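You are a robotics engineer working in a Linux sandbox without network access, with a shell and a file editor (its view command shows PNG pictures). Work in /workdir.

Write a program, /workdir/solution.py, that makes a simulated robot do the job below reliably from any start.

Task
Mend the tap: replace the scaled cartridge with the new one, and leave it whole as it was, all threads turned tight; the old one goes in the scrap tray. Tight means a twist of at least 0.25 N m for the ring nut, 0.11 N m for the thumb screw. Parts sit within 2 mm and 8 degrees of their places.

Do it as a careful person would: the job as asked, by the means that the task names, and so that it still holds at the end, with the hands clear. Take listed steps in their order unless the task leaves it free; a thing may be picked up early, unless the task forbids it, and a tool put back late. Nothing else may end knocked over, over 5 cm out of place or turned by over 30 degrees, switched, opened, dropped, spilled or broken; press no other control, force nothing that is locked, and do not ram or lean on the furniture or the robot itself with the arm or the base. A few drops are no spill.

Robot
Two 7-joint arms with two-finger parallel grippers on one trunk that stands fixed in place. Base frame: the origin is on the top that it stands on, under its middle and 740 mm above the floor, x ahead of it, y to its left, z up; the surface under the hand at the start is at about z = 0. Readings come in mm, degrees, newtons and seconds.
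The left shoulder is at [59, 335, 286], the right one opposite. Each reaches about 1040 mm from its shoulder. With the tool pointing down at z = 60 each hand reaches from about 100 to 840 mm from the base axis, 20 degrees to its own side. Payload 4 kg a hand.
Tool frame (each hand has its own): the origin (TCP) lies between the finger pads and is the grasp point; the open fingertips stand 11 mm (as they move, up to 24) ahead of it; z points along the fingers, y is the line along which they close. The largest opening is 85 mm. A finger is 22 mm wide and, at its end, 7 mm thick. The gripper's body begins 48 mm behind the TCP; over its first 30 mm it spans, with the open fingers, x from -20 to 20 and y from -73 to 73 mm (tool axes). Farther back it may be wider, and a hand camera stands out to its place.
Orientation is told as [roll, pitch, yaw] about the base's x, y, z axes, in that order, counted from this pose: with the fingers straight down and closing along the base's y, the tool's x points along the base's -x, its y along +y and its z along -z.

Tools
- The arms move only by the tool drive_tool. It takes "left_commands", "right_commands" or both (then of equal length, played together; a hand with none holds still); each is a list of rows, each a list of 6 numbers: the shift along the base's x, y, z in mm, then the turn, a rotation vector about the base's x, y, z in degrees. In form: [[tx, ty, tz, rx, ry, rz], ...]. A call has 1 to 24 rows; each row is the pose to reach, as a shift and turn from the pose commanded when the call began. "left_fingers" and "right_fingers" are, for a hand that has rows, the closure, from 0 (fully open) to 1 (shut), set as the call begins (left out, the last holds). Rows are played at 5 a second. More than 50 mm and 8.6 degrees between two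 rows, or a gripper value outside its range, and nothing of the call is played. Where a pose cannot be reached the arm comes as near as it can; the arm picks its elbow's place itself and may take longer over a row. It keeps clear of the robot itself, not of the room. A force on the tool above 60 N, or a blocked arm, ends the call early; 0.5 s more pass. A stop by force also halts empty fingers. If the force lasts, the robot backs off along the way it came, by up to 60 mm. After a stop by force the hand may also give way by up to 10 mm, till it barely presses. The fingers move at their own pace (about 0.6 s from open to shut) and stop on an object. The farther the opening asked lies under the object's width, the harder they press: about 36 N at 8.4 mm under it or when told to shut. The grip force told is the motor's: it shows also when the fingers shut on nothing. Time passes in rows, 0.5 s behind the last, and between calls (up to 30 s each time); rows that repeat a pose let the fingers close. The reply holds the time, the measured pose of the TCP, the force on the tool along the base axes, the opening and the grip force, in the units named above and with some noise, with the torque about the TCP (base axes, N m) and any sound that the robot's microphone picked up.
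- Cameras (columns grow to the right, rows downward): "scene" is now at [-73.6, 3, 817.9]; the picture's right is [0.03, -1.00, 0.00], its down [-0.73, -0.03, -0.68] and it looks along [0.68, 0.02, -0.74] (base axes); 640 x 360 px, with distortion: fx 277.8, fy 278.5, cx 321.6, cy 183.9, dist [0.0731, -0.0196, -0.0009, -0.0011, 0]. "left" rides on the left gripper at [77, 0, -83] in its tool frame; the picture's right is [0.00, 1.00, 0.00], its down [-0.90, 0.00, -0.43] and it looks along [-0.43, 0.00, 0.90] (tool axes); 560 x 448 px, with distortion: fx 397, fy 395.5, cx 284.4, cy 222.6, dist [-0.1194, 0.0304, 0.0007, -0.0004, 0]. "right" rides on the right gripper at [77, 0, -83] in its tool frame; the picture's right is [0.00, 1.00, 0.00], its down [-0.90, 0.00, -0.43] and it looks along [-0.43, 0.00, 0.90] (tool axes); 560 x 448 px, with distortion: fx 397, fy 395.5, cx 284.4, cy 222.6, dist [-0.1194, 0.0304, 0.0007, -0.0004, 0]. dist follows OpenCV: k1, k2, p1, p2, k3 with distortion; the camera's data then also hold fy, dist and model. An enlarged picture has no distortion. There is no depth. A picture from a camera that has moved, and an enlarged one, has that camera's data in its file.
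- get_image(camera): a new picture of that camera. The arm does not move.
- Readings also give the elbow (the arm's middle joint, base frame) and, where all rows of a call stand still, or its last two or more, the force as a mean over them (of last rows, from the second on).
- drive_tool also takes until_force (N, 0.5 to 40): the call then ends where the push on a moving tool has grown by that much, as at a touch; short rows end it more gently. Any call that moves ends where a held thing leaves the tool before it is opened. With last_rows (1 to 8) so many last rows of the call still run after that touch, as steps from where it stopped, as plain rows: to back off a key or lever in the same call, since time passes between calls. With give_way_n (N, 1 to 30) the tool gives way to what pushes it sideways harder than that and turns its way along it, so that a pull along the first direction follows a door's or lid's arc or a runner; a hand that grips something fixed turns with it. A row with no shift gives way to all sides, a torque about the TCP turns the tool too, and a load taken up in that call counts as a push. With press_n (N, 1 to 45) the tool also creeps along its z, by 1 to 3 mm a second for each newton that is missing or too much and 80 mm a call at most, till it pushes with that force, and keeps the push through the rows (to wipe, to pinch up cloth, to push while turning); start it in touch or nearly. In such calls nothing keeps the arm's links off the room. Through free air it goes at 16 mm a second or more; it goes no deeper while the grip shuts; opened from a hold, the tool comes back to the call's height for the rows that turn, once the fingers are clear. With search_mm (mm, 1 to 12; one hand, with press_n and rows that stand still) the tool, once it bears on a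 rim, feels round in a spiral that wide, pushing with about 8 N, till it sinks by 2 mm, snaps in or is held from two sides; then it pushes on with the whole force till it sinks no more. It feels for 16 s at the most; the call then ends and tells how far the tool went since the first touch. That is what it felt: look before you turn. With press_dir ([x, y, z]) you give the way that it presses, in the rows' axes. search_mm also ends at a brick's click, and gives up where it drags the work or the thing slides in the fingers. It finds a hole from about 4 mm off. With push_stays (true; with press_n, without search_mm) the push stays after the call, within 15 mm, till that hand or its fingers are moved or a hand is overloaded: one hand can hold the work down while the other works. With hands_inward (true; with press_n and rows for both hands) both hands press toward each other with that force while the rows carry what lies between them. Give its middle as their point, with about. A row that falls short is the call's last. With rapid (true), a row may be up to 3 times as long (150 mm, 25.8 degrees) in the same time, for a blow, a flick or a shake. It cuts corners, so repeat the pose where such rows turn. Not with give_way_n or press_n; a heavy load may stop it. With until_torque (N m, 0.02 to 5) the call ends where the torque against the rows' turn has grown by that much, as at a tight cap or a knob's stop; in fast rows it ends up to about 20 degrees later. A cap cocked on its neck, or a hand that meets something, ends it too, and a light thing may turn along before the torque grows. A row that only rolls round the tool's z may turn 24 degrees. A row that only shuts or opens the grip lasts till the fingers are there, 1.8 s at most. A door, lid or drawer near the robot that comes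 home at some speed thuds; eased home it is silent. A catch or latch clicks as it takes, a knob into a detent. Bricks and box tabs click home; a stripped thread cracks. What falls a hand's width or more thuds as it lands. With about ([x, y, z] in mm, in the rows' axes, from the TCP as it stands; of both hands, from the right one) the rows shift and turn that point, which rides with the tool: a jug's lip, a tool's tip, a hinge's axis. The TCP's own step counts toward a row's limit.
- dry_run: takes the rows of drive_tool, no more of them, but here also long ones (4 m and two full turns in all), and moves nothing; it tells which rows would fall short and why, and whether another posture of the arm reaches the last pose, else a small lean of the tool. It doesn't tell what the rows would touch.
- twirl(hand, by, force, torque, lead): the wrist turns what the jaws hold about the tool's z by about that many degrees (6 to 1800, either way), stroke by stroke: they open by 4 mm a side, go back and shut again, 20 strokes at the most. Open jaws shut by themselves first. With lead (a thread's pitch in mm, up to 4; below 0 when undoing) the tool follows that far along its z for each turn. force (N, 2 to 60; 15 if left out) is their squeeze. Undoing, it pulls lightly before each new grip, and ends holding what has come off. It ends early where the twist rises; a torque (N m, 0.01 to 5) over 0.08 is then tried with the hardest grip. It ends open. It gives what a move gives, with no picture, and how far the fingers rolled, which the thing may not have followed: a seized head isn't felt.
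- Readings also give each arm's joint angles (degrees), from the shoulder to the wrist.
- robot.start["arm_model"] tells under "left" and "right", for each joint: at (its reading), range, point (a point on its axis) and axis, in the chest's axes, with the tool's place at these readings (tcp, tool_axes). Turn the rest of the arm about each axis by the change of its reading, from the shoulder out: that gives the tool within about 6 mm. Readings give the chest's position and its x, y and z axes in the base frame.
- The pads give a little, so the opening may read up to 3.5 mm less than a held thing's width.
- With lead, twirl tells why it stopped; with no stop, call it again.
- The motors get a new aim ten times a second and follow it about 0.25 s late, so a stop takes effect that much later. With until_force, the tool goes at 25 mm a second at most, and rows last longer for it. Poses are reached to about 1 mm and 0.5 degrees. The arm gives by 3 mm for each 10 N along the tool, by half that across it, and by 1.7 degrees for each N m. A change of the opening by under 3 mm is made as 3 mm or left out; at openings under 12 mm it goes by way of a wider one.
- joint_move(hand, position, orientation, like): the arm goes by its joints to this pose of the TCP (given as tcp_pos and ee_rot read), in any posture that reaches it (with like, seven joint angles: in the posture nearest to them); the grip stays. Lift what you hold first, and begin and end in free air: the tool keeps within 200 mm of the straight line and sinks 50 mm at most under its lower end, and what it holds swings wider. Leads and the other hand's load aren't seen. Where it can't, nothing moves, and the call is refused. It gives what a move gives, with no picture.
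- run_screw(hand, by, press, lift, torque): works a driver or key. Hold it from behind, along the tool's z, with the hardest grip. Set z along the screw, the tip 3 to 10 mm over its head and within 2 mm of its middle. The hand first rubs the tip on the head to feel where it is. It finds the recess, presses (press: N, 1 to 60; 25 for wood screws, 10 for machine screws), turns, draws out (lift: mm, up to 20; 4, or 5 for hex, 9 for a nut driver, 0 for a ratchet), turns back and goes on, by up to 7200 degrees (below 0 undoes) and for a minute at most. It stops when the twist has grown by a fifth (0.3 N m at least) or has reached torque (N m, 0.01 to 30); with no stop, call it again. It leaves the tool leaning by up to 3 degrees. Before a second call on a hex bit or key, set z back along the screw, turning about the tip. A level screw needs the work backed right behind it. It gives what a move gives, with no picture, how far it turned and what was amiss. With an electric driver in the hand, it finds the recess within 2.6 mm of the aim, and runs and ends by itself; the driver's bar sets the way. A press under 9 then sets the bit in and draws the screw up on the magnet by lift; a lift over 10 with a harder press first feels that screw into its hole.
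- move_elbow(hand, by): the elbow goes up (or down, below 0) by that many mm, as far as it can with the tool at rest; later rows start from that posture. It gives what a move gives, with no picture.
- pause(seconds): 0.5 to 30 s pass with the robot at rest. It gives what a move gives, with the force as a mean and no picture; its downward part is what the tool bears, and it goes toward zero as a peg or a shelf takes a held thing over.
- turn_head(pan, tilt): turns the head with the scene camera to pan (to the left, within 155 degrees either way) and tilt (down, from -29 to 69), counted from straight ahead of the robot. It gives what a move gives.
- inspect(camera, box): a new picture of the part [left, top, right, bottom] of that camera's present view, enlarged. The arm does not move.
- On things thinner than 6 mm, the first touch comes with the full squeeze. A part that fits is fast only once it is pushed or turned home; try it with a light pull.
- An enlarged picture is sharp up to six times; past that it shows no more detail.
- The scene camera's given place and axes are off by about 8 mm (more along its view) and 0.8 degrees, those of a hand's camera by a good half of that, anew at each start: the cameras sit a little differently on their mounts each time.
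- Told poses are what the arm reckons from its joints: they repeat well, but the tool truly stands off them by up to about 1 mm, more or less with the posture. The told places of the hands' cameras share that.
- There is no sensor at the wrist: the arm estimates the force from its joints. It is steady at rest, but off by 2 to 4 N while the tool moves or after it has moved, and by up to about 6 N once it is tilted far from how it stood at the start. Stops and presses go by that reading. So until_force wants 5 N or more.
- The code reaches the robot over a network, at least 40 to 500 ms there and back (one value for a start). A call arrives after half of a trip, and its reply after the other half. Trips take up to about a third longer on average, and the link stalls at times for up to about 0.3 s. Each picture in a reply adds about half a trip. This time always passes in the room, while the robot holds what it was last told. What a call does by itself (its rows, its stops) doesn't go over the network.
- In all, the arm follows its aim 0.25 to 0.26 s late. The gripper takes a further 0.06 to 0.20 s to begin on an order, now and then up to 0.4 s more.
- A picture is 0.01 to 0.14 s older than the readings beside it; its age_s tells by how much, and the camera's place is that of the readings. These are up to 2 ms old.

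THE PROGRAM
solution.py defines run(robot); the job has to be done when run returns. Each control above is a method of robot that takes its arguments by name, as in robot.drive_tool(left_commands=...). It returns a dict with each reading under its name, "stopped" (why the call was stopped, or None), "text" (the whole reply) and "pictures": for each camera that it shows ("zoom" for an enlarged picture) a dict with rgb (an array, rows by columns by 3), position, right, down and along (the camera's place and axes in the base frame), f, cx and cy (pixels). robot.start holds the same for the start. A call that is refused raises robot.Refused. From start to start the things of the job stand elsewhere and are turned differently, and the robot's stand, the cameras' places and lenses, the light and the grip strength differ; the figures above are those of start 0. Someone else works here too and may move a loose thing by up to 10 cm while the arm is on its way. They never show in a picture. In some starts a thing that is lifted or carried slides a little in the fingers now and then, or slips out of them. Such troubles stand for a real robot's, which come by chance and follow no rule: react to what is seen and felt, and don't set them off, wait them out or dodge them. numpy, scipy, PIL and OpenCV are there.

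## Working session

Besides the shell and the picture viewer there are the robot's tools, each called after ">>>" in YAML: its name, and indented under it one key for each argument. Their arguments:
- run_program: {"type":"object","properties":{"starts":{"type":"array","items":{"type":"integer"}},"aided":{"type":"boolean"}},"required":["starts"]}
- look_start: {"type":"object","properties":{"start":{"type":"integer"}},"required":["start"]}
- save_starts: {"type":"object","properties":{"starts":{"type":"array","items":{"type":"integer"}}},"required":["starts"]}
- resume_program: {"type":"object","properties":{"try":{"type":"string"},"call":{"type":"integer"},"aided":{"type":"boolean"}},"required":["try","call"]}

Start 0 reads:
clock: 0.0
left_tcp_pos: [424.4, 178.3, 357.9]
left_ee_rot: [-0.1, -0.2, 0.1]
left_wrist_force: [0.0, 0.0, 0.0]
left_torque: [0.0, 0.0, -0.01]
left_grip_width: 85.2
left_grasp_force: 0.1
left_joint angles: [-9.8, 15.4, -43.0, 83.6, 10.5, 85.0, 146.8]
left_elbow: [164.1, 355.0, 692.9]
right_tcp_pos: [350.9, -136.1, 427.3]
right_ee_rot: [0.0, 0.0, 0.0]
right_wrist_force: [-0.4, 0.3, 0.2]
right_torque: [-0.02, -0.09, 0.04]
right_grip_width: 85.2
right_grasp_force: 0.1
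right_joint angles: [30.6, 5.1, -3.3, 79.1, 0.3, 95.8, 146.2]
right_elbow: [95.1, -316.0, 705.1]
chest position: [0.0, 0.1, 285.7]
chest axes: [[1.0, 0.0, 0.0], [0.0, 1.0, 0.0], [0.0, 0.0, 1.0]]
head pan, tilt: [2.0, 47.3]
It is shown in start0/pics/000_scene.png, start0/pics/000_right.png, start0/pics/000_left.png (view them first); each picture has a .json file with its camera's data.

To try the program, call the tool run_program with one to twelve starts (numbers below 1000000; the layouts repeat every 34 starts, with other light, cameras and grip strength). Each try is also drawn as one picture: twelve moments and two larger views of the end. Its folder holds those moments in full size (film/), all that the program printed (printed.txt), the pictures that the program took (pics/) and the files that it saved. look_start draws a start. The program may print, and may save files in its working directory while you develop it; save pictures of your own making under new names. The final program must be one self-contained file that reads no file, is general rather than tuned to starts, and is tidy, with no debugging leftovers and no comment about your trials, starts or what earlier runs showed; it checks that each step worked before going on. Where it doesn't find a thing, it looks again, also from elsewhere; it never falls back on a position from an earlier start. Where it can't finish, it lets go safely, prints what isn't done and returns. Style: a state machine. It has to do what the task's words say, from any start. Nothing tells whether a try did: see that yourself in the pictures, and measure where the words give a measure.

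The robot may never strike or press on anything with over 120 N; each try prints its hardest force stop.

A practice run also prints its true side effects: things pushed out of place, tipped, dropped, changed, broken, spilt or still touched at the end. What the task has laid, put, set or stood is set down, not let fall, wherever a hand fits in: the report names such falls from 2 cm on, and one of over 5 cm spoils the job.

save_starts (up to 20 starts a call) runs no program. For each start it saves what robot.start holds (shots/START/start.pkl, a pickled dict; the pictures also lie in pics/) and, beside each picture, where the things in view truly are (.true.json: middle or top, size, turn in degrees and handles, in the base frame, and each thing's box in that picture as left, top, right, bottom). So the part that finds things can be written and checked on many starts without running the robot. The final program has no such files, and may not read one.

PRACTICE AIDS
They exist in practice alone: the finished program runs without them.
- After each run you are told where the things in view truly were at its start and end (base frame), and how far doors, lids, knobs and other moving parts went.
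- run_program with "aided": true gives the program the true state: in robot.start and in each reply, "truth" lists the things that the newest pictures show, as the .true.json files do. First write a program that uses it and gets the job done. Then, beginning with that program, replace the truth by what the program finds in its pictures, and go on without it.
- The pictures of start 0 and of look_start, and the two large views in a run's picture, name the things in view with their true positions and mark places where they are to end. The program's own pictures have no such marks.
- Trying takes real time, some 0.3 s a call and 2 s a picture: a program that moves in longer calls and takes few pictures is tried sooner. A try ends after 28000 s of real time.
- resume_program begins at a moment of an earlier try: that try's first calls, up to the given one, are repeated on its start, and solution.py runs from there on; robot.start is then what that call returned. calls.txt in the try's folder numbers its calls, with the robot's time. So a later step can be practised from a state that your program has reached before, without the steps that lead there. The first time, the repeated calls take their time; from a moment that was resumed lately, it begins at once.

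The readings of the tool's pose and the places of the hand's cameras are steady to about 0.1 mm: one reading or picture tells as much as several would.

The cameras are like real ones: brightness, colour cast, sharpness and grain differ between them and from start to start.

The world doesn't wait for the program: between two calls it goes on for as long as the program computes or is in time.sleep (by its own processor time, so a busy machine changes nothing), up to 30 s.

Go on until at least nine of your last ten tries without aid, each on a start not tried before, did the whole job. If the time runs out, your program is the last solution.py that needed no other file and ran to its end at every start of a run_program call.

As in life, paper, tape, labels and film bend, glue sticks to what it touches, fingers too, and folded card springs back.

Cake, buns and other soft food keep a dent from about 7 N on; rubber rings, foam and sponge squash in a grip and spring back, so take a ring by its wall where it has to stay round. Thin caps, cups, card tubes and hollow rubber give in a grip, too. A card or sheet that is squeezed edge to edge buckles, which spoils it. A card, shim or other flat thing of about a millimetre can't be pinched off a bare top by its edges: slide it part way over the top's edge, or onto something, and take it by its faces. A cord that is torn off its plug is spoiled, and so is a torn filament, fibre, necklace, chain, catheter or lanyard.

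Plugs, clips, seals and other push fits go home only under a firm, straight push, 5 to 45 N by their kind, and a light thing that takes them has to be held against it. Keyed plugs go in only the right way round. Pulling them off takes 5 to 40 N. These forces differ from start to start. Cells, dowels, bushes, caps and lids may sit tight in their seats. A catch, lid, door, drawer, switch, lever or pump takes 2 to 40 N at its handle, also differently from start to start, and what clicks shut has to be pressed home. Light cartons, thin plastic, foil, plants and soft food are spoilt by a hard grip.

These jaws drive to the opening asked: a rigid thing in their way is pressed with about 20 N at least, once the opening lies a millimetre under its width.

```bash
cd /workdir; ls -laR . | head -50; for f in start0/pics/*.json; do echo $f; cat $f; echo; done; nproc; free -g; python3 --version
```

```text
.:
total 16
drwxr-xr-x  4 agent agent 4096 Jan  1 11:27 .
drwxr-xr-x 22 root  root  4096 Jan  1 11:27 ..
drwxr-xr-x  2 agent agent 4096 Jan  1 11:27 pics
drwxr-xr-x  3 agent agent 4096 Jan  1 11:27 start0

./pics:
total 8
drwxr-xr-x 2 agent agent 4096 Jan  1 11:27 .
drwxr-xr-x 4 agent agent 4096 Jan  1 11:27 ..

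./start0:
total 12
drwxr-xr-x 3 agent agent 4096 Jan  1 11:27 .
drwxr-xr-x 4 agent agent 4096 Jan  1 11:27 ..
drwxr-xr-x 2 agent agent 4096 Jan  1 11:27 pics

./start0/pics:
total 992
drwxr-xr-x 2 agent agent   4096 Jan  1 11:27 .
drwxr-xr-x 3 agent agent   4096 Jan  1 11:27 ..
-rw-r--r-- 1 agent agent    273 Jan  1  1970 000_left.json
-rw-r--r-- 1 agent agent 368408 Jan  1  1970 000_left.png
-rw-r--r-- 1 agent agent    272 Jan  1  1970 000_right.json
-rw-r--r-- 1 agent agent 312780 Jan  1  1970 000_right.png
-rw-r--r-- 1 agent agent    273 Jan  1  1970 000_scene.json
-rw-r--r-- 1 agent agent 308359 Jan  1  1970 000_scene.png
start0/pics/000_left.json
{"position": [347.0, 178.9, 440.4], "right": [-0.0025, 1.0, -0.0015], "down": [0.9008, 0.0028, 0.4344], "along": [0.4344, -0.0003, -0.9008], "f": 397.0, "cx": 284.4, "cy": 222.6, "fy": 395.5, "dist": [-0.1194, 0.0304, 0.0007, -0.0004, 0], "model": "radial", "age_s": 0.042}
start0/pics/000_right.json
{"position": [274.0, -136.0, 510.8], "right": [-0.0008, 1.0, 0.0004], "down": [0.9019, 0.0005, 0.4318], "along": [0.4319, 0.0007, -0.9019], "f": 397.0, "cx": 284.4, "cy": 222.6, "fy": 395.5, "dist": [-0.1194, 0.0304, 0.0007, -0.0004, 0], "model": "radial", "age_s": 0.041}
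start0/pics/000_scene.json
{"position": [-73.6, 3.0, 817.9], "right": [0.0341, -0.9994, 0.0], "down": [-0.7347, -0.0251, -0.6779], "along": [0.6775, 0.0231, -0.7351], "f": 277.8, "cx": 321.6, "cy": 183.9, "fy": 278.5, "dist": [0.0731, -0.0196, -0.0009, -0.0011, 0], "model": "radial", "age_s": 0.045}
2
               total        used        free      shared  buff/cache   available
Mem:               3           0           3           0           0           3
Swap:              0           0           0
Python 3.13.15
```

View /workdir/start0/pics/000_scene.png

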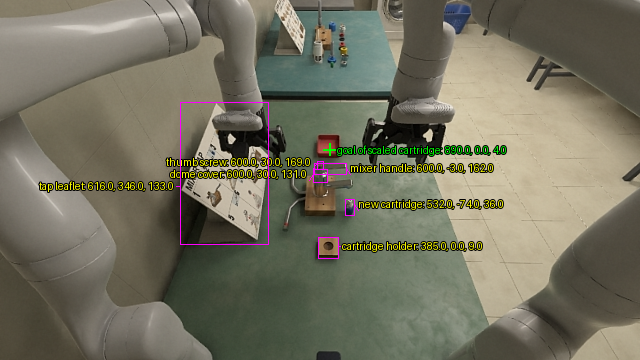

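View /workdir/start0/pics/000_right.png

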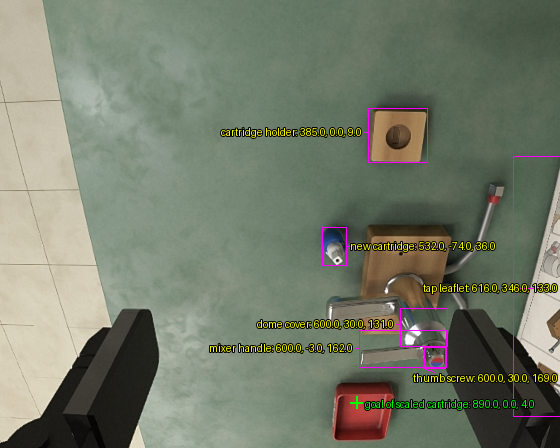

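View /workdir/start0/pics/000_left.png

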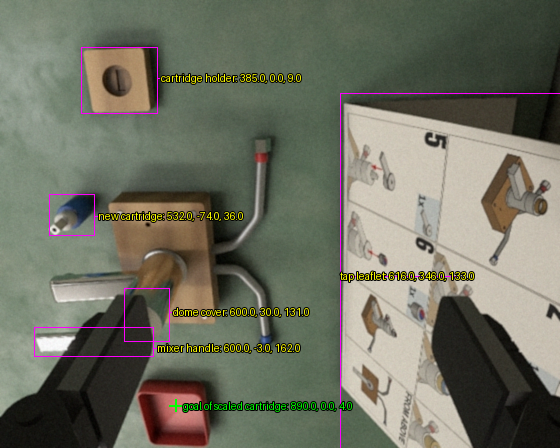

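>>> save_starts:
  starts: [0,1,2,3,4,5,6,7,8,9,10,11,12,13,14,15,16,17,18,19]

```text
shots/0: start.pkl, pics/000_scene.true.json, pics/000_right.true.json, pics/000_left.true.json
shots/1: start.pkl, pics/000_scene.true.json, pics/000_right.true.json, pics/000_left.true.json
shots/2: start.pkl, pics/000_scene.true.json, pics/000_right.true.json, pics/000_left.true.json
shots/3: start.pkl, pics/000_scene.true.json, pics/000_right.true.json, pics/000_left.true.json
shots/4: start.pkl, pics/000_scene.true.json, pics/000_right.true.json, pics/000_left.true.json
shots/5: start.pkl, pics/000_scene.true.json, pics/000_right.true.json, pics/000_left.true.json
shots/6: start.pkl, pics/000_scene.true.json, pics/000_right.true.json, pics/000_left.true.json
shots/7: start.pkl, pics/000_scene.true.json, pics/000_right.true.json, pics/000_left.true.json
shots/8: start.pkl, pics/000_scene.true.json, pics/000_right.true.json, pics/000_left.true.json
shots/9: start.pkl, pics/000_scene.true.json, pics/000_right.true.json, pics/000_left.true.json
shots/10: start.pkl, pics/000_scene.true.json, pics/000_right.true.json, pics/000_left.true.json
shots/11: start.pkl, pics/000_scene.true.json, pics/000_right.true.json, pics/000_left.true.json
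shots/12: start.pkl, pics/000_scene.true.json, pics/000_right.true.json, pics/000_left.true.json
shots/13: start.pkl, pics/000_scene.true.json, pics/000_right.true.json, pics/000_left.true.json
shots/14: start.pkl, pics/000_scene.true.json, pics/000_right.true.json, pics/000_left.true.json
shots/15: start.pkl, pics/000_scene.true.json, pics/000_right.true.json, pics/000_left.true.json
shots/16: start.pkl, pics/000_scene.true.json, pics/000_right.true.json, pics/000_left.true.json
shots/17: start.pkl, pics/000_scene.true.json, pics/000_right.true.json, pics/000_left.true.json
shots/18: start.pkl, pics/000_scene.true.json, pics/000_right.true.json, pics/000_left.true.json
shots/19: start.pkl, pics/000_scene.true.json, pics/000_right.true.json, pics/000_left.true.json
```

>>> look_start:
  start: 1

```text
clock: 0.0
left_tcp_pos: [428.9, 165.7, 342.8]
left_ee_rot: [-0.1, -0.1, 0.0]
left_wrist_force: [0.0, -0.4, -0.2]
left_torque: [0.05, -0.02, 0.01]
left_grip_width: 85.2
left_grasp_force: 0.1
left_joint angles: [-2.8, 15.9, -35.8, 84.5, 9.3, 82.6, 146.8]
left_elbow: [171.0, 341.9, 692.1]
right_tcp_pos: [417.2, -193.6, 383.9]
right_ee_rot: [0.0, 0.0, 0.0]
right_wrist_force: [0.0, 0.0, 0.3]
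right_torque: [-0.01, -0.02, -0.02]
right_grip_width: 85.2
right_grasp_force: 0.0
right_joint angles: [-26.0, 19.8, -67.2, 80.6, 18.2, 91.4, 140.5]
right_elbow: [178.9, -398.1, 684.1]
chest position: [-0.1, 0.1, 285.8]
chest axes: [[1.0, 0.0, 0.0], [0.0, 1.0, 0.0], [0.0, 0.0, 1.0]]
head pan, tilt: [2.7, 48.8]
pictures: runs/002_start1/pics/000_scene.png, runs/002_start1/pics/000_right.png, runs/002_start1/pics/000_left.png
```

```bash
cd /workdir; ls -R shots/0 runs | head -40; for f in shots/0/pics/*.true.json; do echo $f; cat $f; echo; done; python3 -c "
import pickle
d=pickle.load(open('shots/0/start.pkl','rb'))
for k,v in d.items():
    if k=='pictures':
        for c,p in v.items(): print(c,{a:(b if a!='rgb' else b.shape) for a,b in p.items()})
    else: print(k,repr(v))
"
```

```text
runs:
002_start1

runs/002_start1:
pics

runs/002_start1/pics:
000_left.json
000_left.png
000_right.json
000_right.png
000_scene.json
000_scene.png

shots/0:
pics
start.pkl

shots/0/pics:
000_left.json
000_left.png
000_left.true.json
000_right.json
000_right.png
000_right.true.json
000_scene.json
000_scene.png
000_scene.true.json
shots/0/pics/000_left.true.json
{"time_s": 0.0, "things": [{"name": "new cartridge", "centre": [532.0, -74.0, 36.0], "size": [30.0, 30.0, 71.0], "yaw": 127.0, "tilt": 0, "foot_top_z": [0.0, 71.0], "box": [49, 194, 94, 235]}, {"name": "mixer handle", "centre": [600.0, -3.0, 162.0], "size": [38.0, 105.0, 26.0], "yaw": 0.0, "tilt": 0, "foot_top_z": [149.0, 175.0], "box": [34, 327, 153, 356]}, {"name": "dome cover", "centre": [600.0, 30.0, 131.0], "size": [51.0, 51.0, 30.0], "yaw": 0.0, "tilt": 0, "foot_top_z": [116.0, 146.0], "box": [124, 288, 169, 341]}, {"name": "thumb screw", "centre": [600.0, 30.0, 169.0], "size": [20.0, 20.0, 24.0], "yaw": 0.0, "tilt": 0,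 "foot_top_z": [157.0, 181.0]}, {"name": "scrap", "top": [890.0, 0.0, 4.0], "size": [124.0, 94.0], "yaw": 0.0}, {"name": "tap leaflet", "centre": [616.0, 346.0, 133.0], "size": [420.0, 193.0, 265.0], "yaw": 3.0, "tilt": 0, "foot_top_z": [0.0, 265.0], "box": [340, 93, 575, 460]}, {"name": "cartridge holder", "centre": [385.0, 0.0, 9.0], "size": [64.0, 64.0, 18.0], "yaw": 0.0, "tilt": 0, "foot_top_z": [0.0, 18.0], "box": [81, 47, 157, 113]}]}
shots/0/pics/000_right.true.json
{"time_s": 0.0, "things": [{"name": "new cartridge", "centre": [532.0, -74.0, 36.0], "size": [30.0, 30.0, 71.0], "yaw": 127.0, "tilt": 0, "foot_top_z": [0.0, 71.0], "box": [322, 227, 346, 265]}, {"name": "mixer handle", "centre": [600.0, -3.0, 162.0], "size": [38.0, 105.0, 26.0], "yaw": 0.0, "tilt": 0, "foot_top_z": [149.0, 175.0], "box": [359, 330, 446, 367]}, {"name": "dome cover", "centre": [600.0, 30.0, 131.0], "size": [51.0, 51.0, 30.0], "yaw": 0.0, "tilt": 0, "foot_top_z": [116.0, 146.0], "box": [400, 308, 447, 346]}, {"name": "thumb screw", "centre": [600.0, 30.0, 169.0], "size": [20.0, 20.0, 24.0], "yaw": 0.0, "tilt": 0, "foot_top_z": [157.0, 181.0], "box": [424, 347, 445, 368]}, {"name": "scrap", "top": [890.0, 0.0, 4.0], "size": [124.0, 94.0], "yaw": 0.0}, {"name": "tap leaflet", "centre": [616.0, 346.0, 133.0], "size": [420.0, 193.0, 265.0], "yaw": 3.0, "tilt": 0, "foot_top_z": [0.0, 265.0], "box": [513, 156, 577, 416]}, {"name": "cartridge holder", "centre": [385.0, 0.0, 9.0], "size": [64.0, 64.0, 18.0], "yaw": 0.0, "tilt": 0, "foot_top_z": [0.0, 18.0], "box": [368, 108, 427, 162]}]}
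shots/0/pics/000_scene.true.json
{"time_s": 0.0, "things": [{"name": "new cartridge", "centre": [532.0, -74.0, 36.0], "size": [30.0, 30.0, 71.0], "yaw": 127.0, "tilt": 0, "foot_top_z": [0.0, 71.0], "box": [345, 199, 354, 215]}, {"name": "mixer handle", "centre": [600.0, -3.0, 162.0], "size": [38.0, 105.0, 26.0], "yaw": 0.0, "tilt": 0, "foot_top_z": [149.0, 175.0], "box": [314, 163, 346, 174]}, {"name": "dome cover", "centre": [600.0, 30.0, 131.0], "size": [51.0, 51.0, 30.0], "yaw": 0.0, "tilt": 0, "foot_top_z": [116.0, 146.0], "box": [313, 169, 327, 182]}, {"name": "thumb screw", "centre": [600.0, 30.0, 169.0], "size": [20.0, 20.0, 24.0], "yaw": 0.0, "tilt": 0, "foot_top_z": [157.0, 181.0], "box": [317, 161, 323, 169]}, {"name": "scrap", "top": [890.0, 0.0, 4.0], "size": [124.0, 94.0], "yaw": 0.0}, {"name": "tap leaflet", "centre": [616.0, 346.0, 133.0], "size": [420.0, 193.0, 265.0], "yaw": 3.0, "tilt": 0, "foot_top_z": [0.0, 265.0], "box": [180, 102, 268, 244]}, {"name": "cartridge holder", "centre": [385.0, 0.0, 9.0], "size": [64.0, 64.0, 18.0], "yaw": 0.0, "tilt": 0, "foot_top_z": [0.0, 18.0], "box": [318, 237, 338, 258]}]}
stopped None
text 'clock: 0.0\nleft_tcp_pos: [424.4, 178.3, 357.9]\nleft_ee_rot: [-0.1, -0.2, 0.1]\nleft_wrist_force: [0.0, 0.0, 0.0]\nleft_torque: [0.0, 0.0, -0.01]\nleft_grip_width: 85.2\nleft_grasp_force: 0.1\nleft_joint angles: [-9.8, 15.4, -43.0, 83.6, 10.5, 85.0, 146.8]\nleft_elbow: [164.1, 355.0, 692.9]\nright_tcp_pos: [350.9, -136.1, 427.3]\nright_ee_rot: [0.0, 0.0, 0.0]\nright_wrist_force: [-0.4, 0.3, 0.2]\nright_torque: [-0.02, -0.09, 0.04]\nright_grip_width: 85.2\nright_grasp_force: 0.1\nright_joint angles: [30.6, 5.1, -3.3, 79.1, 0.3, 95.8, 146.2]\nright_elbow: [95.1, -316.0, 705.1]\nchest position: [0.0, 0.1, 285.7]\nchest axes: [[1.0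, 0.0, 0.0], [0.0, 1.0, 0.0], [0.0, 0.0, 1.0]]\nhead pan, tilt: [2.0, 47.3]'
clock 0.0
left_tcp_pos [424.4, 178.3, 357.9]
left_ee_rot [-0.1, -0.2, 0.1]
left_wrist_force [0.0, 0.0, 0.0]
left_torque [0.0, 0.0, -0.01]
left_grip_width 85.2
left_grasp_force 0.1
left_joint angles [-9.8, 15.4, -43.0, 83.6, 10.5, 85.0, 146.8]
left_elbow [164.1, 355.0, 692.9]
right_tcp_pos [350.9, -136.1, 427.3]
right_ee_rot [0.0, 0.0, 0.0]
right_wrist_force [-0.4, 0.3, 0.2]
right_torque [-0.02, -0.09, 0.04]
right_grip_width 85.2
right_grasp_force 0.1
right_joint angles [30.6, 5.1, -3.3, 79.1, 0.3, 95.8, 146.2]
right_elbow [95.1, -316.0, 705.1]
chest position [0.0, 0.1, 285.7]
chest axes [[1.0, 0.0, 0.0], [0.0, 1.0, 0.0], [0.0, 0.0, 1.0]]
head pan, tilt [2.0, 47.3]
scene {'position': array([-73.6,   3. , 817.9]), 'right': array([ 0.0341, -0.9994,  0.    ]), 'down': array([-0.7347, -0.0251, -0.6779]), 'along': array([ 0.6775,  0.0231, -0.7351]), 'f': 277.8, 'cx': 321.6, 'cy': 183.9, 'fy': 278.5, 'dist': array([ 0.0731, -0.0196, -0.0009, -0.0011,  0.    ]), 'model': 'radial', 'age_s': 0.045, 'rgb': (360, 640, 3)}
right {'position': array([ 274. , -136. ,  510.8]), 'right': array([-8.e-04,  1.e+00,  4.e-04]), 'down': array([9.019e-01, 5.000e-04, 4.318e-01]), 'along': array([ 4.319e-01,  7.000e-04, -9.019e-01]), 'f': 397.0, 'cx': 284.4, 'cy': 222.6, 'fy': 395.5, 'dist': array([-0.1194,  0.0304,  0.0007, -0.0004,  0.    ]), 'model': 'radial', 'age_s': 0.041, 'rgb': (448, 560, 3)}
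left {'position': array([347. , 178.9, 440.4]), 'right': array([-0.0025,  1.    , -0.0015]), 'down': array([0.9008, 0.0028, 0.4344]), 'along': array([ 4.344e-01, -3.000e-04, -9.008e-01]), 'f': 397.0, 'cx': 284.4, 'cy': 222.6, 'fy': 395.5, 'dist': array([-0.1194,  0.0304,  0.0007, -0.0004,  0.    ]), 'model': 'radial', 'age_s': 0.042, 'rgb': (448, 560, 3)}
arm_model {'left': {'at': [-9.77, 15.35, -42.97, 83.55, 10.46, 85.0, 146.83], 'range': [[-175.0, 175.0], [-126.0, 126.0], [-175.0, 175.0], [2.0, 145.0], [-175.0, 175.0], [-117.0, 117.0], [-175.0, 175.0]], 'point': [[60.0, 330.0, -128.3], [59.1, 335.3, 0.0], [112.9, 351.0, 202.9], [164.4, 355.2, 406.9], [335.2, 236.6, 390.5], [423.6, 178.9, 381.6], [423.9, 178.5, 214.2]], 'axis': [[0.0, 0.0, -1.0], [-0.1696, 0.9855, 0.0], [0.2609, 0.0449, 0.9643], [0.5237, 0.8326, -0.1804], [0.8352, -0.5435, -0.0842], [0.5455, 0.8381, 0.0005], [0.0028, -0.0012, -1.0]], 'slides': [False, False, False, False, False, False, False], 'tcp': [424.3, 178.3, 72.1], 'tool_axes': [[-1.0, -0.0019, -0.0028], [-0.0019, 1.0, -0.0012], [0.0028, -0.0012, -1.0]]}, 'right': {'at': [30.56, 5.12, -3.27, 79.06, 0.27, 95.8, 146.2], 'range': [[-175.0, 175.0], [-126.0, 126.0], [-175.0, 175.0], [2.0, 145.0], [-175.0, 175.0], [-117.0, 117.0], [-175.0, 175.0]], 'point': [[60.0, -330.0, -128.3], [62.7, -334.6, 0.0], [82.1, -330.6, 209.6], [94.8, -315.7, 419.1], [263.5, -195.1, 440.3], [351.0, -136.3, 451.1], [350.9, -136.1, 283.6]], 'axis': [[0.0, 0.0, 1.0], [-0.5085, 0.8611, 0.0], [-0.0769, -0.0454, -0.996], [-0.5566, 0.8307, 0.0051], [-0.8268, -0.5533, -0.1015], [-0.5562, 0.831, 0.0004], [-0.0002, -0.0006, 1.0]], 'slides': [False, False, False, False, False, False, False], 'tcp': [351.0, -136.0, 141.6], 'tool_axes': [[-1.0, 0.0002, -0.0002], [0.0001, 1.0, 0.0006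], [0.0002, 0.0006, -1.0]]}}
```

View /workdir/runs/002_start1/pics/000_scene.png

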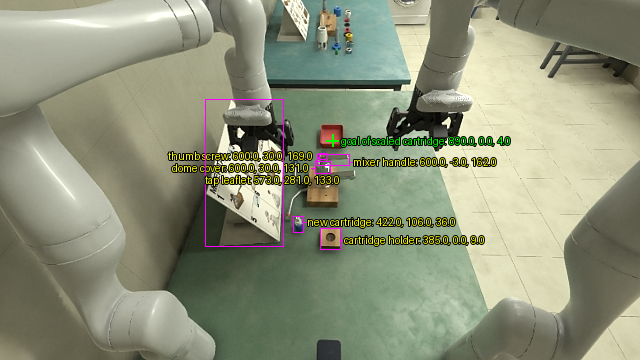

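>>> save_starts:
  starts: [20,21,22,23,24,25,26,27,28,29,30,31,32,33]

```text
shots/20: start.pkl, pics/000_scene.true.json, pics/000_right.true.json, pics/000_left.true.json
shots/21: start.pkl, pics/000_scene.true.json, pics/000_right.true.json, pics/000_left.true.json
shots/22: start.pkl, pics/000_scene.true.json, pics/000_right.true.json, pics/000_left.true.json
shots/23: start.pkl, pics/000_scene.true.json, pics/000_right.true.json, pics/000_left.true.json
shots/24: start.pkl, pics/000_scene.true.json, pics/000_right.true.json, pics/000_left.true.json
shots/25: start.pkl, pics/000_scene.true.json, pics/000_right.true.json, pics/000_left.true.json
shots/26: start.pkl, pics/000_scene.true.json, pics/000_right.true.json, pics/000_left.true.json
shots/27: start.pkl, pics/000_scene.true.json, pics/000_right.true.json, pics/000_left.true.json
shots/28: start.pkl, pics/000_scene.true.json, pics/000_right.true.json, pics/000_left.true.json
shots/29: start.pkl, pics/000_scene.true.json, pics/000_right.true.json, pics/000_left.true.json
shots/30: start.pkl, pics/000_scene.true.json, pics/000_right.true.json, pics/000_left.true.json
shots/31: start.pkl, pics/000_scene.true.json, pics/000_right.true.json, pics/000_left.true.json
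shots/32: start.pkl, pics/000_scene.true.json, pics/000_right.true.json, pics/000_left.true.json
shots/33: start.pkl, pics/000_scene.true.json, pics/000_right.true.json, pics/000_left.true.json
```

```bash
cd /workdir; cat > tab.py <<'E'
import json,pickle,glob,os
for s in range(34):
    if not os.path.exists(f'shots/{s}'): continue
    T={}
    for f in glob.glob(f'shots/{s}/pics/*.true.json'):
        for t in json.load(open(f))['things']: T[t['name']]=t
    d=pickle.load(open(f'shots/{s}/start.pkl','rb'))
    print(s,' | '.join(f"{n[:9]} {[int(v) for v in t.get('centre',t.get('top'))]} {t['yaw']:.0f}" for n,t in sorted(T.items())))
    print('     ',d['left_tcp_pos'],d['right_tcp_pos'],d['chest position'],d['head pan, tilt'],d['pictures']['left']['f'],d['pictures']['right']['f'],d['pictures']['scene']['f'])
E
python3 tab.py
```

```text
0 cartridge [385, 0, 9] 0 | dome cove [600, 30, 131] 0 | mixer han [600, -3, 162] 0 | new cartr [532, -74, 36] 127 | scrap [890, 0, 4] 0 | tap leafl [616, 346, 133] 3 | thumb scr [600, 30, 169] 0
      [424.4, 178.3, 357.9] [350.9, -136.1, 427.3] [0.0, 0.1, 285.7] [2.0, 47.3] 397.0 397.0 277.8
1 cartridge [385, 0, 9] 0 | dome cove [600, 30, 131] 0 | mixer han [600, -3, 162] 0 | new cartr [422, 106, 36] -97 | scrap [890, 0, 4] 0 | tap leafl [573, 281, 133] 5 | thumb scr [600, 30, 169] 0
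      [428.9, 165.7, 342.8] [417.2, -193.6, 383.9] [-0.1, 0.1, 285.8] [2.7, 48.8] 397.0 397.0 283.2
2 cartridge [350, 465, 9] -90 | dome cove [380, 250, 131] -90 | mixer han [347, 250, 162] -90 | new cartr [230, 345, 36] -113 | scrap [350, -40, 4] -90 | scrap tra [350, -40, 15] -90 | tap leafl [665, 145, 133] -97 | thumb scr [380, 250, 169] -90
      [413.2, 549.4, 340.6] [376.4, 2.8, 338.8] [-0.1, 0.1, 285.9] [10.9, 59.1] 397.0 397.0 283.8
3 cartridge [385, 0, 9] 0 | dome cove [600, 30, 131] 0 | mixer han [600, -3, 162] 0 | new cartr [556, -42, 36] -119 | scrap [890, 0, 4] 0 | thumb scr [600, 30, 169] 0
      [355.4, 120.7, 437.3] [359.2, -110.1, 371.8] [-0.1, -0.1, 285.7] [7.0, 48.2] 397.0 397.0 258.5
4 cartridge [385, 0, 9] 0 | dome cove [600, 30, 131] 0 | mixer han [600, -3, 162] 0 | new cartr [454, 76, 36] 93 | scrap [890, 0, 4] 0 | thumb scr [600, 30, 169] 0
      [326.8, 186.6, 426.3] [344.8, -150.0, 395.2] [-0.0, -0.1, 286.0] [26.1, 59.0] 397.0 397.0 261.2
5 cartridge [285, 0, 9] 0 | dome cove [500, 30, 131] 0 | mixer han [500, -3, 162] 0 | new cartr [448, 109, 33] 81 | scrap [790, 0, 4] 0 | tap leafl [585, 332, 133] -2 | thumb scr [500, 30, 169] 0
      [392.0, 240.2, 359.8] [345.1, -150.6, 437.9] [0.1, 0.0, 285.9] [0.9, 49.4] 397.0 397.0 265.6
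6 cartridge [285, 0, 9] 0 | dome cove [500, 30, 131] 0 | mixer han [500, -3, 162] 0 | new cartr [422, 114, 36] 79 | scrap [790, 0, 4] 0 | tap leafl [574, 305, 133] 6 | thumb scr [500, 30, 169] 0
      [427.2, 170.7, 334.5] [341.1, -158.4, 399.9] [0.1, 0.1, 285.6] [6.6, 50.3] 397.0 397.0 295.7
7 cartridge [350, 465, 9] -90 | dome cove [380, 250, 131] -90 | mixer han [347, 250, 162] -90 | new cartr [216, 239, 36] 178 | scrap [350, -40, 4] -90 | scrap tra [350, -40, 15] -90 | thumb scr [380, 250, 169] -90
      [395.4, 590.3, 345.4] [375.4, 29.1, 313.8] [0.0, -0.1, 285.8] [22.3, 48.9] 397.0 397.0 219.5
8 cartridge [385, 0, 9] 0 | dome cove [600, 30, 131] 0 | mixer han [600, -3, 162] 0 | new cartr [492, -90, 36] -67 | scrap [890, 0, 4] 0 | tap leafl [565, 298, 133] 12 | thumb scr [600, 30, 169] 0
      [334.3, 172.7, 435.1] [359.3, -111.4, 368.9] [0.1, 0.1, 285.7] [-8.1, 35.4] 397.0 397.0 214.7
9 cartridge [385, 0, 9] 0 | dome cove [600, 30, 131] 0 | mixer han [600, -3, 162] 0 | new cartr [458, 87, 36] -100 | scrap [890, 0, 4] 0 | thumb scr [600, 30, 169] 0
      [337.0, 167.6, 417.2] [356.6, -117.5, 394.9] [0.0, 0.1, 285.9] [3.9, 48.5] 397.0 397.0 294.5
10 cartridge [385, 0, 9] 0 | dome cove [600, 30, 131] 0 | mixer han [600, -3, 162] 0 | new cartr [470, -125, 36] -36 | scrap [890, 0, 4] 0 | tap leafl [486, 292, 133] -8 | thumb scr [600, 30, 169] 0
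      [407.4, 212.6, 352.8] [405.9, -216.6, 377.6] [-0.0, 0.1, 285.6] [-16.3, 44.9] 397.0 397.0 230.9
11 cartridge [385, 0, 9] 0 | dome cove [600, 30, 131] 0 | mixer han [600, -3, 162] 0 | new cartr [654, -54, 36] 31 | scrap [890, 0, 4] 0 | tap leafl [609, 300, 133] -1 | thumb scr [600, 30, 169] 0
      [411.0, 206.6, 340.2] [419.0, -189.6, 354.4] [-0.0, 0.1, 285.9] [23.3, 38.3] 397.0 397.0 260.8
12 cartridge [285, 0, 9] 0 | dome cove [500, 30, 131] 0 | mixer han [500, -3, 162] 0 | new cartr [225, -174, 36] -175 | scrap [790, 0, 4] 0 | tap leafl [423, 288, 133] 6 | thumb scr [500, 30, 169] 0
      [352.7, 131.9, 425.4] [427.6, -168.7, 356.9] [0.0, -0.1, 285.9] [-5.6, 55.3] 397.0 397.0 278.9
13 cartridge [385, 0, 9] 0 | dome cove [600, 30, 131] 0 | mixer han [600, -3, 162] 0 | new cartr [640, -96, 36] 33 | scrap [890, 0, 4] 0 | thumb scr [600, 30, 169] 0
      [331.0, 179.5, 404.6] [411.5, -205.6, 343.0] [0.0, -0.1, 285.9] [4.6, 45.5] 397.0 397.0 254.3
14 cartridge [385, 0, 9] 0 | dome cove [600, 30, 131] 0 | mixer han [600, -3, 162] 0 | new cartr [417, -83, 36] 120 | scrap [890, 0, 4] 0 | thumb scr [600, 30, 169] 0
      [349.7, 138.8, 437.9] [359.0, -113.1, 366.9] [-0.1, -0.0, 285.4] [-5.9, 49.5] 397.0 397.0 252.3
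15 cartridge [350, -35, 9] -90 | dome cove [380, -250, 131] -90 | mixer han [347, -250, 162] -90 | new cartr [432, -105, 36] 4 | scrap [350, -540, 4] -90 | scrap tra [350, -540, 15] -90 | tap leafl [658, -278, 133] -103 | thumb scr [380, -250, 169] -90
      [375.4, -19.1, 444.1] [400.8, -482.2, 374.9] [-0.1, -0.1, 285.8] [-46.4, 58.8] 397.0 397.0 288.9
16 cartridge [385, 0, 9] 0 | dome cove [600, 30, 131] 0 | mixer han [600, -3, 162] 0 | new cartr [401, -128, 36] -120 | scrap [890, 0, 4] 0 | thumb scr [600, 30, 169] 0
      [336.4, 168.4, 380.7] [334.6, -172.5, 427.1] [0.0, 0.1, 285.6] [-10.2, 49.8] 397.0 397.0 244.1
17 cartridge [385, 0, 9] 0 | dome cove [600, 30, 131] 0 | mixer han [600, -3, 162] 0 | new cartr [449, -90, 36] -147 | scrap [890, 0, 4] 0 | thumb scr [600, 30, 169] 0
      [347.2, 144.7, 421.5] [356.8, -119.6, 413.4] [0.0, 0.0, 285.6] [4.2, 50.0] 397.0 397.0 276.0
18 cartridge [385, 0, 9] 0 | dome cove [600, 30, 131] 0 | mixer han [600, -3, 162] 0 | new cartr [451, -117, 36] -164 | scrap [890, 0, 4] 0 | tap leafl [723, 267, 133] 5 | thumb scr [600, 30, 169] 0
      [413.6, 199.2, 335.7] [419.2, -189.6, 381.9] [-0.1, -0.2, 285.7] [-11.8, 49.8] 397.0 397.0 219.4
19 cartridge [385, 0, 9] 0 | dome cove [600, 30, 131] 0 | mixer han [600, -3, 162] 0 | new cartr [472, 55, 36] -29 | scrap [890, 0, 4] 0 | tap leafl [633, 311, 133] -7 | thumb scr [600, 30, 169] 0
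      [333.9, 173.1, 379.1] [340.2, -160.5, 429.2] [-0.1, -0.0, 285.9] [-0.3, 47.6] 397.0 397.0 293.6
20 cartridge [350, 465, 9] -90 | dome cove [380, 250, 131] -90 | mixer han [347, 250, 162] -90 | new cartr [442, 457, 36] -17 | scrap [350, -40, 4] -90 | scrap tra [350, -40, 15] -90 | thumb scr [380, 250, 169] -90
      [324.6, 435.8, 426.2] [375.3, 18.5, 314.0] [0.1, 0.1, 285.9] [18.1, 56.9] 397.0 397.0 237.0
21 cartridge [285, 0, 9] 0 | dome cove [500, 30, 131] 0 | mixer han [500, -3, 162] 0 | new cartr [274, 129, 36] 67 | scrap [790, 0, 4] 0 | tap leafl [390, 310, 133] -6 | thumb scr [500, 30, 169] 0
      [341.9, 156.7, 420.9] [498.8, -335.2, 244.0] [0.0, -0.0, 286.0] [6.2, 53.8] 397.0 397.0 281.9
22 cartridge [385, 0, 9] 0 | dome cove [600, 30, 131] 0 | mixer han [600, -3, 162] 0 | new cartr [447, 83, 36] 157 | scrap [890, 0, 4] 0 | tap leafl [503, 287, 133] 3 | thumb scr [600, 30, 169] 0
      [427.2, 170.6, 357.5] [418.4, -191.9, 336.1] [-0.1, -0.0, 285.8] [2.5, 47.9] 397.0 397.0 247.4
23 cartridge [385, 0, 9] 0 | dome cove [600, 30, 131] 0 | mixer han [600, -3, 162] 0 | new cartr [422, 108, 36] 132 | scrap [890, 0, 4] 0 | tap leafl [510, 340, 133] -1 | thumb scr [600, 30, 169] 0
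      [339.4, 163.3, 432.3] [422.4, -180.7, 351.8] [-0.1, -0.1, 285.9] [6.8, 48.8] 397.0 397.0 234.6
24 cartridge [385, 0, 9] 0 | dome cove [600, 30, 131] 0 | mixer han [600, -3, 162] 0 | new cartr [338, -148, 36] -144 | scrap [890, 0, 4] 0 | thumb scr [600, 30, 169] 0
      [346.6, 144.5, 407.6] [339.2, -160.6, 413.1] [-0.1, -0.2, 285.9] [-1.6, 51.3] 397.0 397.0 277.1
25 cartridge [385, 0, 9] 0 | dome cove [600, 30, 131] 0 | mixer han [600, -3, 162] 0 | new cartr [526, -65, 36] 138 | scrap [890, 0, 4] 0 | tap leafl [669, 323, 133] -10 | thumb scr [600, 30, 169] 0
      [426.6, 172.0, 356.7] [352.8, -129.8, 415.4] [-0.0, -0.0, 285.9] [3.0, 46.9] 397.0 397.0 279.1
26 cartridge [350, -35, 9] -90 | dome cove [380, -250, 131] -90 | mixer han [347, -250, 162] -90 | new cartr [274, -213, 36] 90 | scrap [350, -540, 4] -90 | scrap tra [350, -540, 15] -90 | tap leafl [626, -156, 133] -80 | thumb scr [380, -250, 169] -90
      [368.7, -72.7, 340.8] [423.8, -462.7, 355.7] [0.1, 0.0, 285.8] [-34.6, 58.4] 397.0 397.0 232.5
27 cartridge [350, 465, 9] -90 | dome cove [380, 250, 131] -90 | mixer han [347, 250, 162] -90 | new cartr [242, 250, 36] -176 | scrap [350, -40, 4] -90 | scrap tra [350, -40, 15] -90 | tap leafl [687, 166, 133] -93 | thumb scr [380, 250, 169] -90
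      [340.0, 423.5, 431.2] [454.6, 68.5, 375.2] [0.1, 0.1, 285.7] [12.1, 57.6] 397.0 397.0 268.2
28 cartridge [385, 0, 9] 0 | dome cove [600, 30, 131] 0 | mixer han [600, -3, 162] 0 | new cartr [490, 2, 36] 13 | scrap [890, 0, 4] 0 | tap leafl [506, 272, 133] 2 | thumb scr [600, 30, 169] 0
      [342.4, 156.1, 401.0] [357.1, -117.0, 392.9] [0.2, -0.1, 286.0] [4.1, 48.7] 397.0 397.0 233.4
29 cartridge [350, -35, 9] -90 | dome cove [380, -250, 131] -90 | mixer han [347, -250, 162] -90 | new cartr [395, -118, 36] -2 | scrap [350, -540, 4] -90 | scrap tra [350, -540, 15] -90 | tap leafl [632, -250, 133] -95 | thumb scr [380, -250, 169] -90
      [372.9, -47.8, 443.5] [413.5, -471.5, 346.8] [0.0, 0.0, 285.7] [-26.6, 55.1] 397.0 397.0 263.1
30 cartridge [350, 465, 9] -90 | dome cove [380, 250, 131] -90 | mixer han [347, 250, 162] -90 | new cartr [467, 318, 36] -10 | scrap [350, -40, 4] -90 | scrap tra [350, -40, 15] -90 | tap leafl [671, 224, 133] -82 | thumb scr [380, 250, 169] -90
      [406.7, 457.6, 384.7] [375.8, 16.8, 314.1] [0.1, -0.1, 285.8] [13.4, 57.9] 397.0 397.0 233.7
31 cartridge [385, 0, 9] 0 | dome cove [600, 30, 131] 0 | mixer han [600, -3, 162] 0 | new cartr [466, 65, 36] 111 | scrap [890, 0, 4] 0 | tap leafl [500, 310, 133] -11 | thumb scr [600, 30, 169] 0
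      [348.8, 139.0, 388.3] [363.9, -95.4, 411.4] [0.1, -0.0, 285.7] [5.3, 47.9] 397.0 397.0 235.8
32 cartridge [385, 0, 9] 0 | dome cove [600, 30, 131] 0 | mixer han [600, -3, 162] 0 | new cartr [395, -142, 36] -18 | scrap [890, 0, 4] 0 | thumb scr [600, 30, 169] 0
      [357.3, 116.5, 416.1] [339.7, -160.8, 396.9] [0.1, -0.0, 285.8] [-0.5, 50.0] 397.0 397.0 261.9
33 cartridge [350, -35, 9] -90 | dome cove [380, -250, 131] -90 | mixer han [347, -250, 162] -90 | new cartr [206, -81, 36] -75 | scrap [350, -540, 4] -90 | scrap tra [350, -540, 15] -90 | thumb scr [380, -250, 169] -90
      [376.0, -13.1, 443.9] [360.0, -551.7, 342.2] [0.0, 0.2, 285.8] [-30.4, 57.3] 397.0 397.0 220.7
```

```bash
cd /workdir; mkdir -p my; cat > mont.py <<'E'
import sys, numpy as np
from PIL import Image, ImageDraw
def montage(files,out,cols=3,scale=1.0,labels=None):
    ims=[f if isinstance(f,Image.Image) else (Image.fromarray(f) if isinstance(f,np.ndarray) else Image.open(f).convert('RGB')) for f in files]
    ims=[i.resize((int(i.width*scale),int(i.height*scale)),Image.LANCZOS) if scale!=1 else i for i in ims]
    w=max(i.width for i in ims);h=max(i.height for i in ims)
    rows=(len(ims)+cols-1)//cols
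    M=Image.new('RGB',(w*cols,h*rows))
    for k,i in enumerate(ims):
        M.paste(i,((k%cols)*w,(k//cols)*h))
        l=labels[k] if labels else (str(files[k])[-28:] if isinstance(files[k],str) else str(k))
        ImageDraw.Draw(M).text(((k%cols)*w+3,(k//cols)*h+3),l,fill=(255,255,0))
    M.save(out)
if __name__=='__main__':
    montage(sys.argv[4:],sys.argv[1],int(sys.argv[2]),float(sys.argv[3]))
E
python3 mont.py my/m.png 3 1 shots/{2,3,5,7,8,12,15,21,26,28,30,33}/pics/000_scene.png
```

```text
(no output)
```

View /workdir/my/m.png

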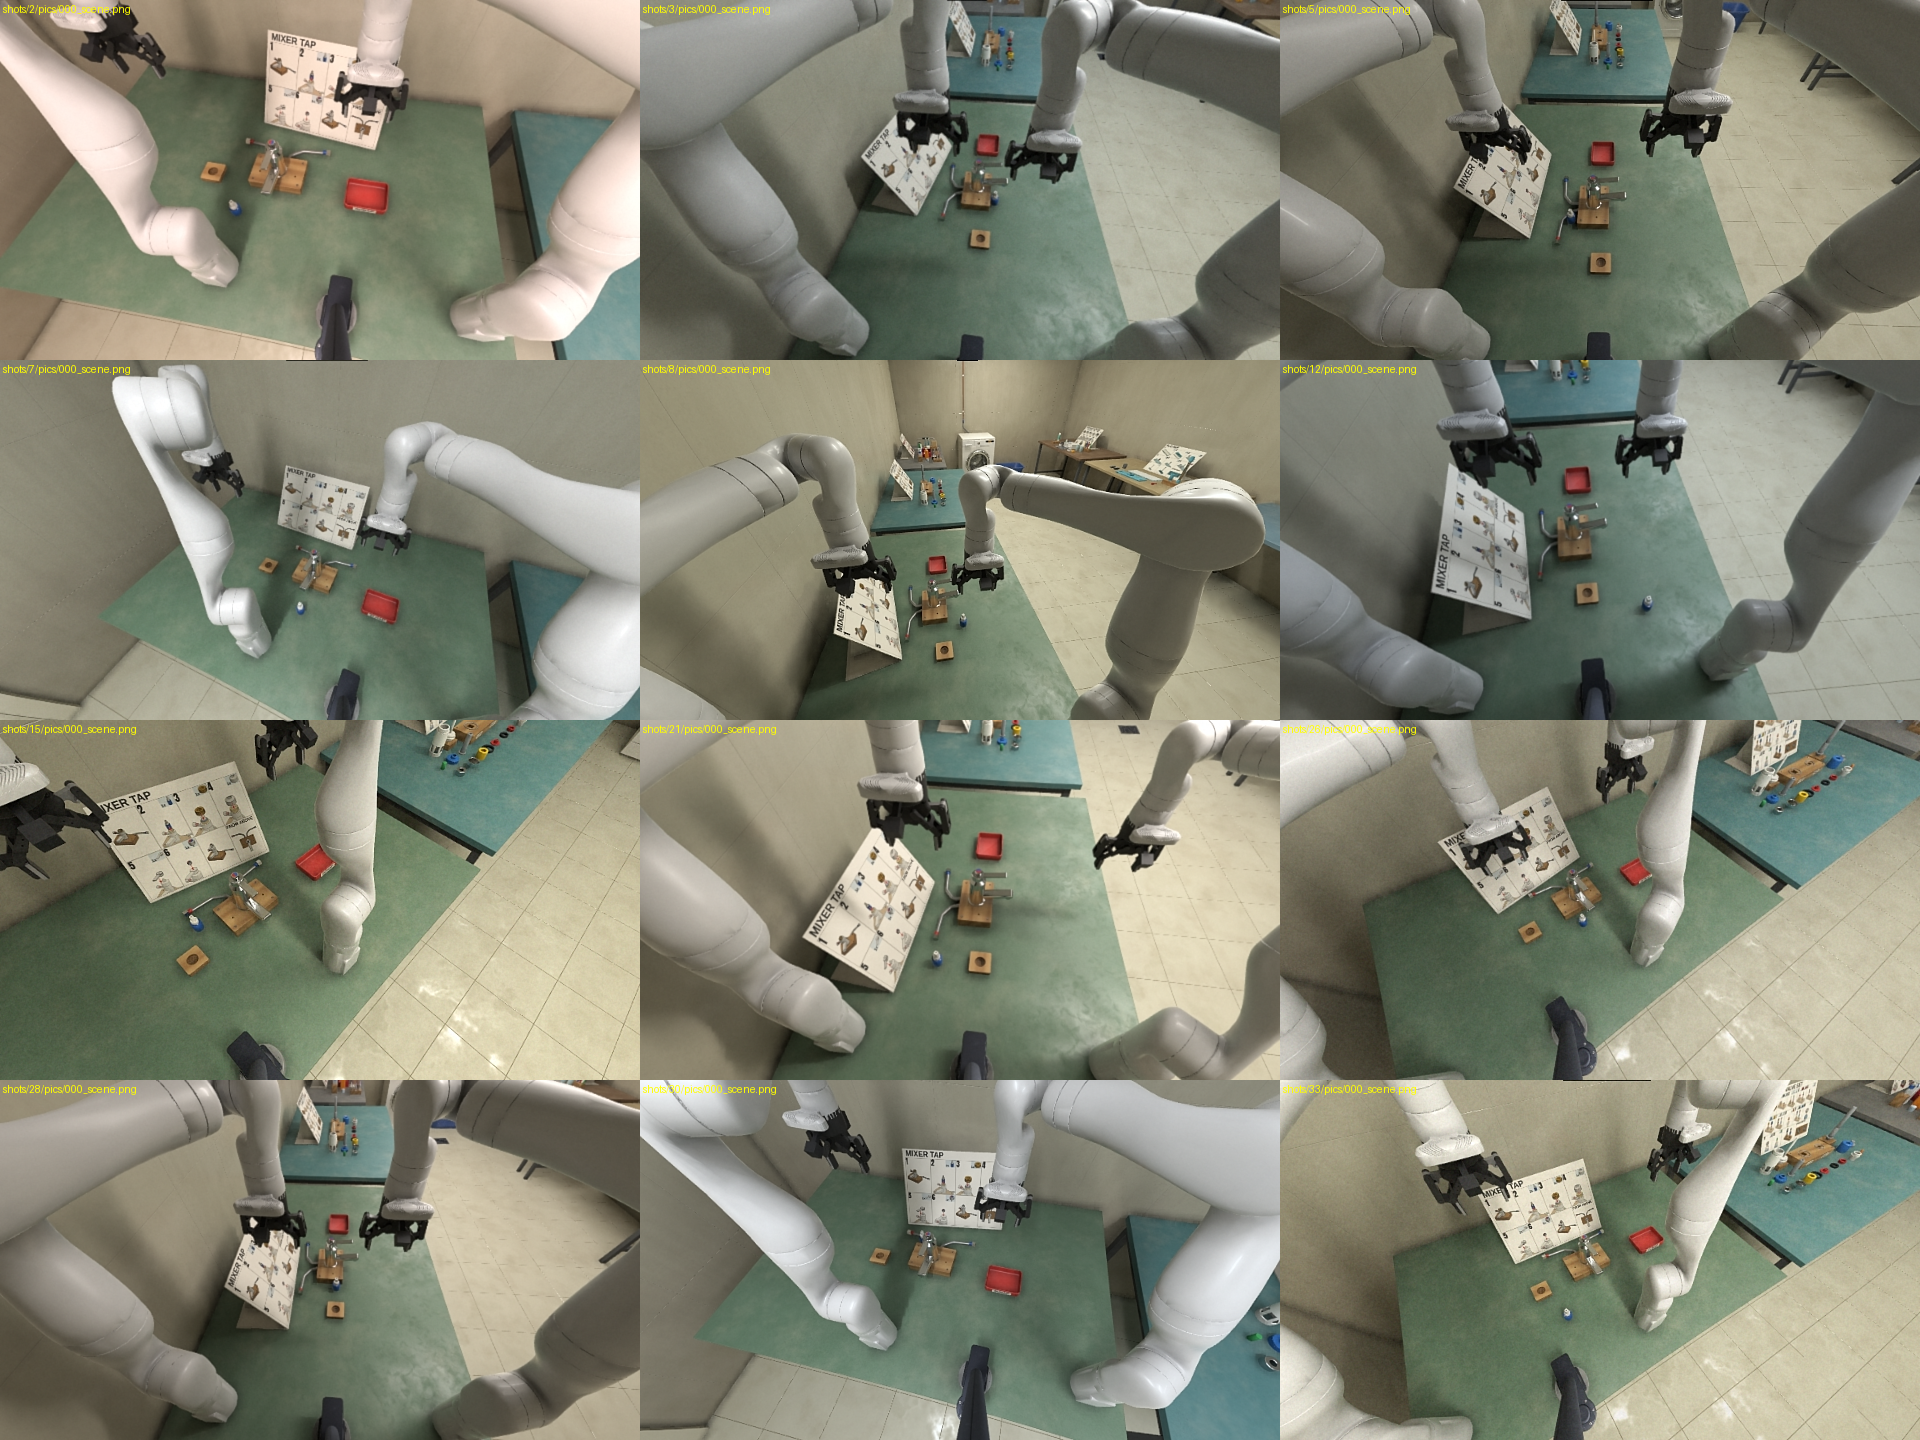

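```bash
cd /workdir; cat > base.py <<'E'
import numpy as np, pickle
from scipy.spatial.transform import Rotation as Rot
R0=np.diag([-1.,1,-1])
def rot_of(rpy): return Rot.from_euler('xyz',rpy,degrees=True).as_matrix()@R0
def rpy_of(R): return Rot.from_matrix(R@R0.T).as_euler('xyz',degrees=True)
def down(yaw,pitch=0,roll=0): return rot_of([roll,pitch,yaw])
class Bot:
    def __init__(s,robot):
        s.r=robot; s.last=robot.start; s.n=0
    def call(s,name,**k):
        o=getattr(s.r,name)(**k)
        if 'left_tcp_pos' in o: s.last=o
        return o
    def pos(s,h): return np.array(s.last[h+'_tcp_pos'],float)
    def rot(s,h): return rot_of(s.last[h+'_ee_rot'])
    def show(s,h,tag=''):
        l=s.last
        print(tag,'t',l['clock'],'p',l[h+'_tcp_pos'],'r',l[h+'_ee_rot'],'F',l[h+'_wrist_force'],'T',l[h+'_torque'],'w',l[h+'_grip_width'],'g',l[h+'_grasp_force'],'j',l[h+'_joint angles'],'stop',l['stopped'])
    def go(s,h,p=None,R=None,step=40,astep=8,fingers=None,**k):
        p0=s.pos(h);Rs=s.rot(h)
        p=p0 if p is None else np.array(p,float); R=Rs if R is None else R
        rv=Rot.from_matrix(R@Rs.T).as_rotvec(degrees=True); d=p-p0
        n=max(1,int(np.ceil(max(np.linalg.norm(d)/step,np.linalg.norm(rv)/astep))))
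        done=0
        while done<n:
            m=min(23,n-done)
            rows=[list(map(float,np.r_[d,rv]*(i+1)/n)) for i in range(m)]
            done+=m
            if done==n and not k: rows.append(rows[-1])
            a={h+'_commands':rows}
            if fingers is not None: a[h+'_fingers']=fingers
            o=s.call('drive_tool',**a,**k)
            if o['stopped']: break
        return o
    def grip(s,h,w,n=4):
        return s.call('drive_tool',**{h+'_commands':[[0]*6]*n,h+'_fingers':float(np.clip(1-w/85,0,1))})
    def pic(s,c,name=None):
        o=s.r.get_image(camera=c); p=o['pictures'][c]
        if name: pickle.dump(dict(p,truth=o.get('truth'),read={k:v for k,v in s.last.items() if k not in('pictures','arm_model')}),open(name+'.pkl','wb'))
        return p
    def zoom(s,c,box,name=None):
        o=s.r.inspect(camera=c,box=[int(round(b)) for b in box]); p=o['pictures']['zoom']
        if name: pickle.dump(dict(p,truth=o.get('truth'),read={k:v for k,v in s.last.items() if k not in('pictures','arm_model')}),open(name+'.pkl','wb'))
        return p
CAM=np.array([77,0,-83.]); ALONG=np.array([-0.4318,0,0.902])
def view(target,dist,R):
    """TCP position so that the hand camera looks at target from dist"""
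    return np.array(target,float)-R@ALONG*dist-R@CAM
E
cat > e1.py <<'E'
def run(robot):
    b=Bot(robot)
    o=robot.get_image(camera='scene'); print(o.keys(), o['text'])
    b.go('right',[330,-150,400])
    b.show('right')
    print(b.last['text'], b.last['pictures'].keys())
    o=robot.inspect(camera='scene',box=[255,62,365,155]); print(o['text'],{k:(v if k!='rgb' else v.shape) for k,v in o['pictures']['zoom'].items()})
    for box in ([258,65,312,112],[305,65,362,112],[258,105,312,152],[305,105,362,152]):
        robot.inspect(camera='scene',box=box)
    robot.inspect(camera='scene',box=[225,140,345,215])
    # left hand looks at tap
    tap=np.array([380,250,140.])
    for yaw,pitch,dist in((0,0,260),(0,-25,260),(0,-45,260)):
        R=down(yaw,pitch)
        b.go('left',view(tap,dist,R),R); b.show('left')
        b.pic('left')
        b.zoom('left',[200,150,370,290])
    R=down(0,-30)
    b.go('left',[400,250,400],R)
    b.go('left',view([671,224,140],420,R)+[0,0,60],R); b.show('left'); b.pic('left')
    for box in ([60,130,280,300],[280,130,500,300],[60,250,280,420],[280,250,500,420]):
        b.zoom('left',box)
E
cat base.py e1.py > solution.py
```

```text
(no output)
```

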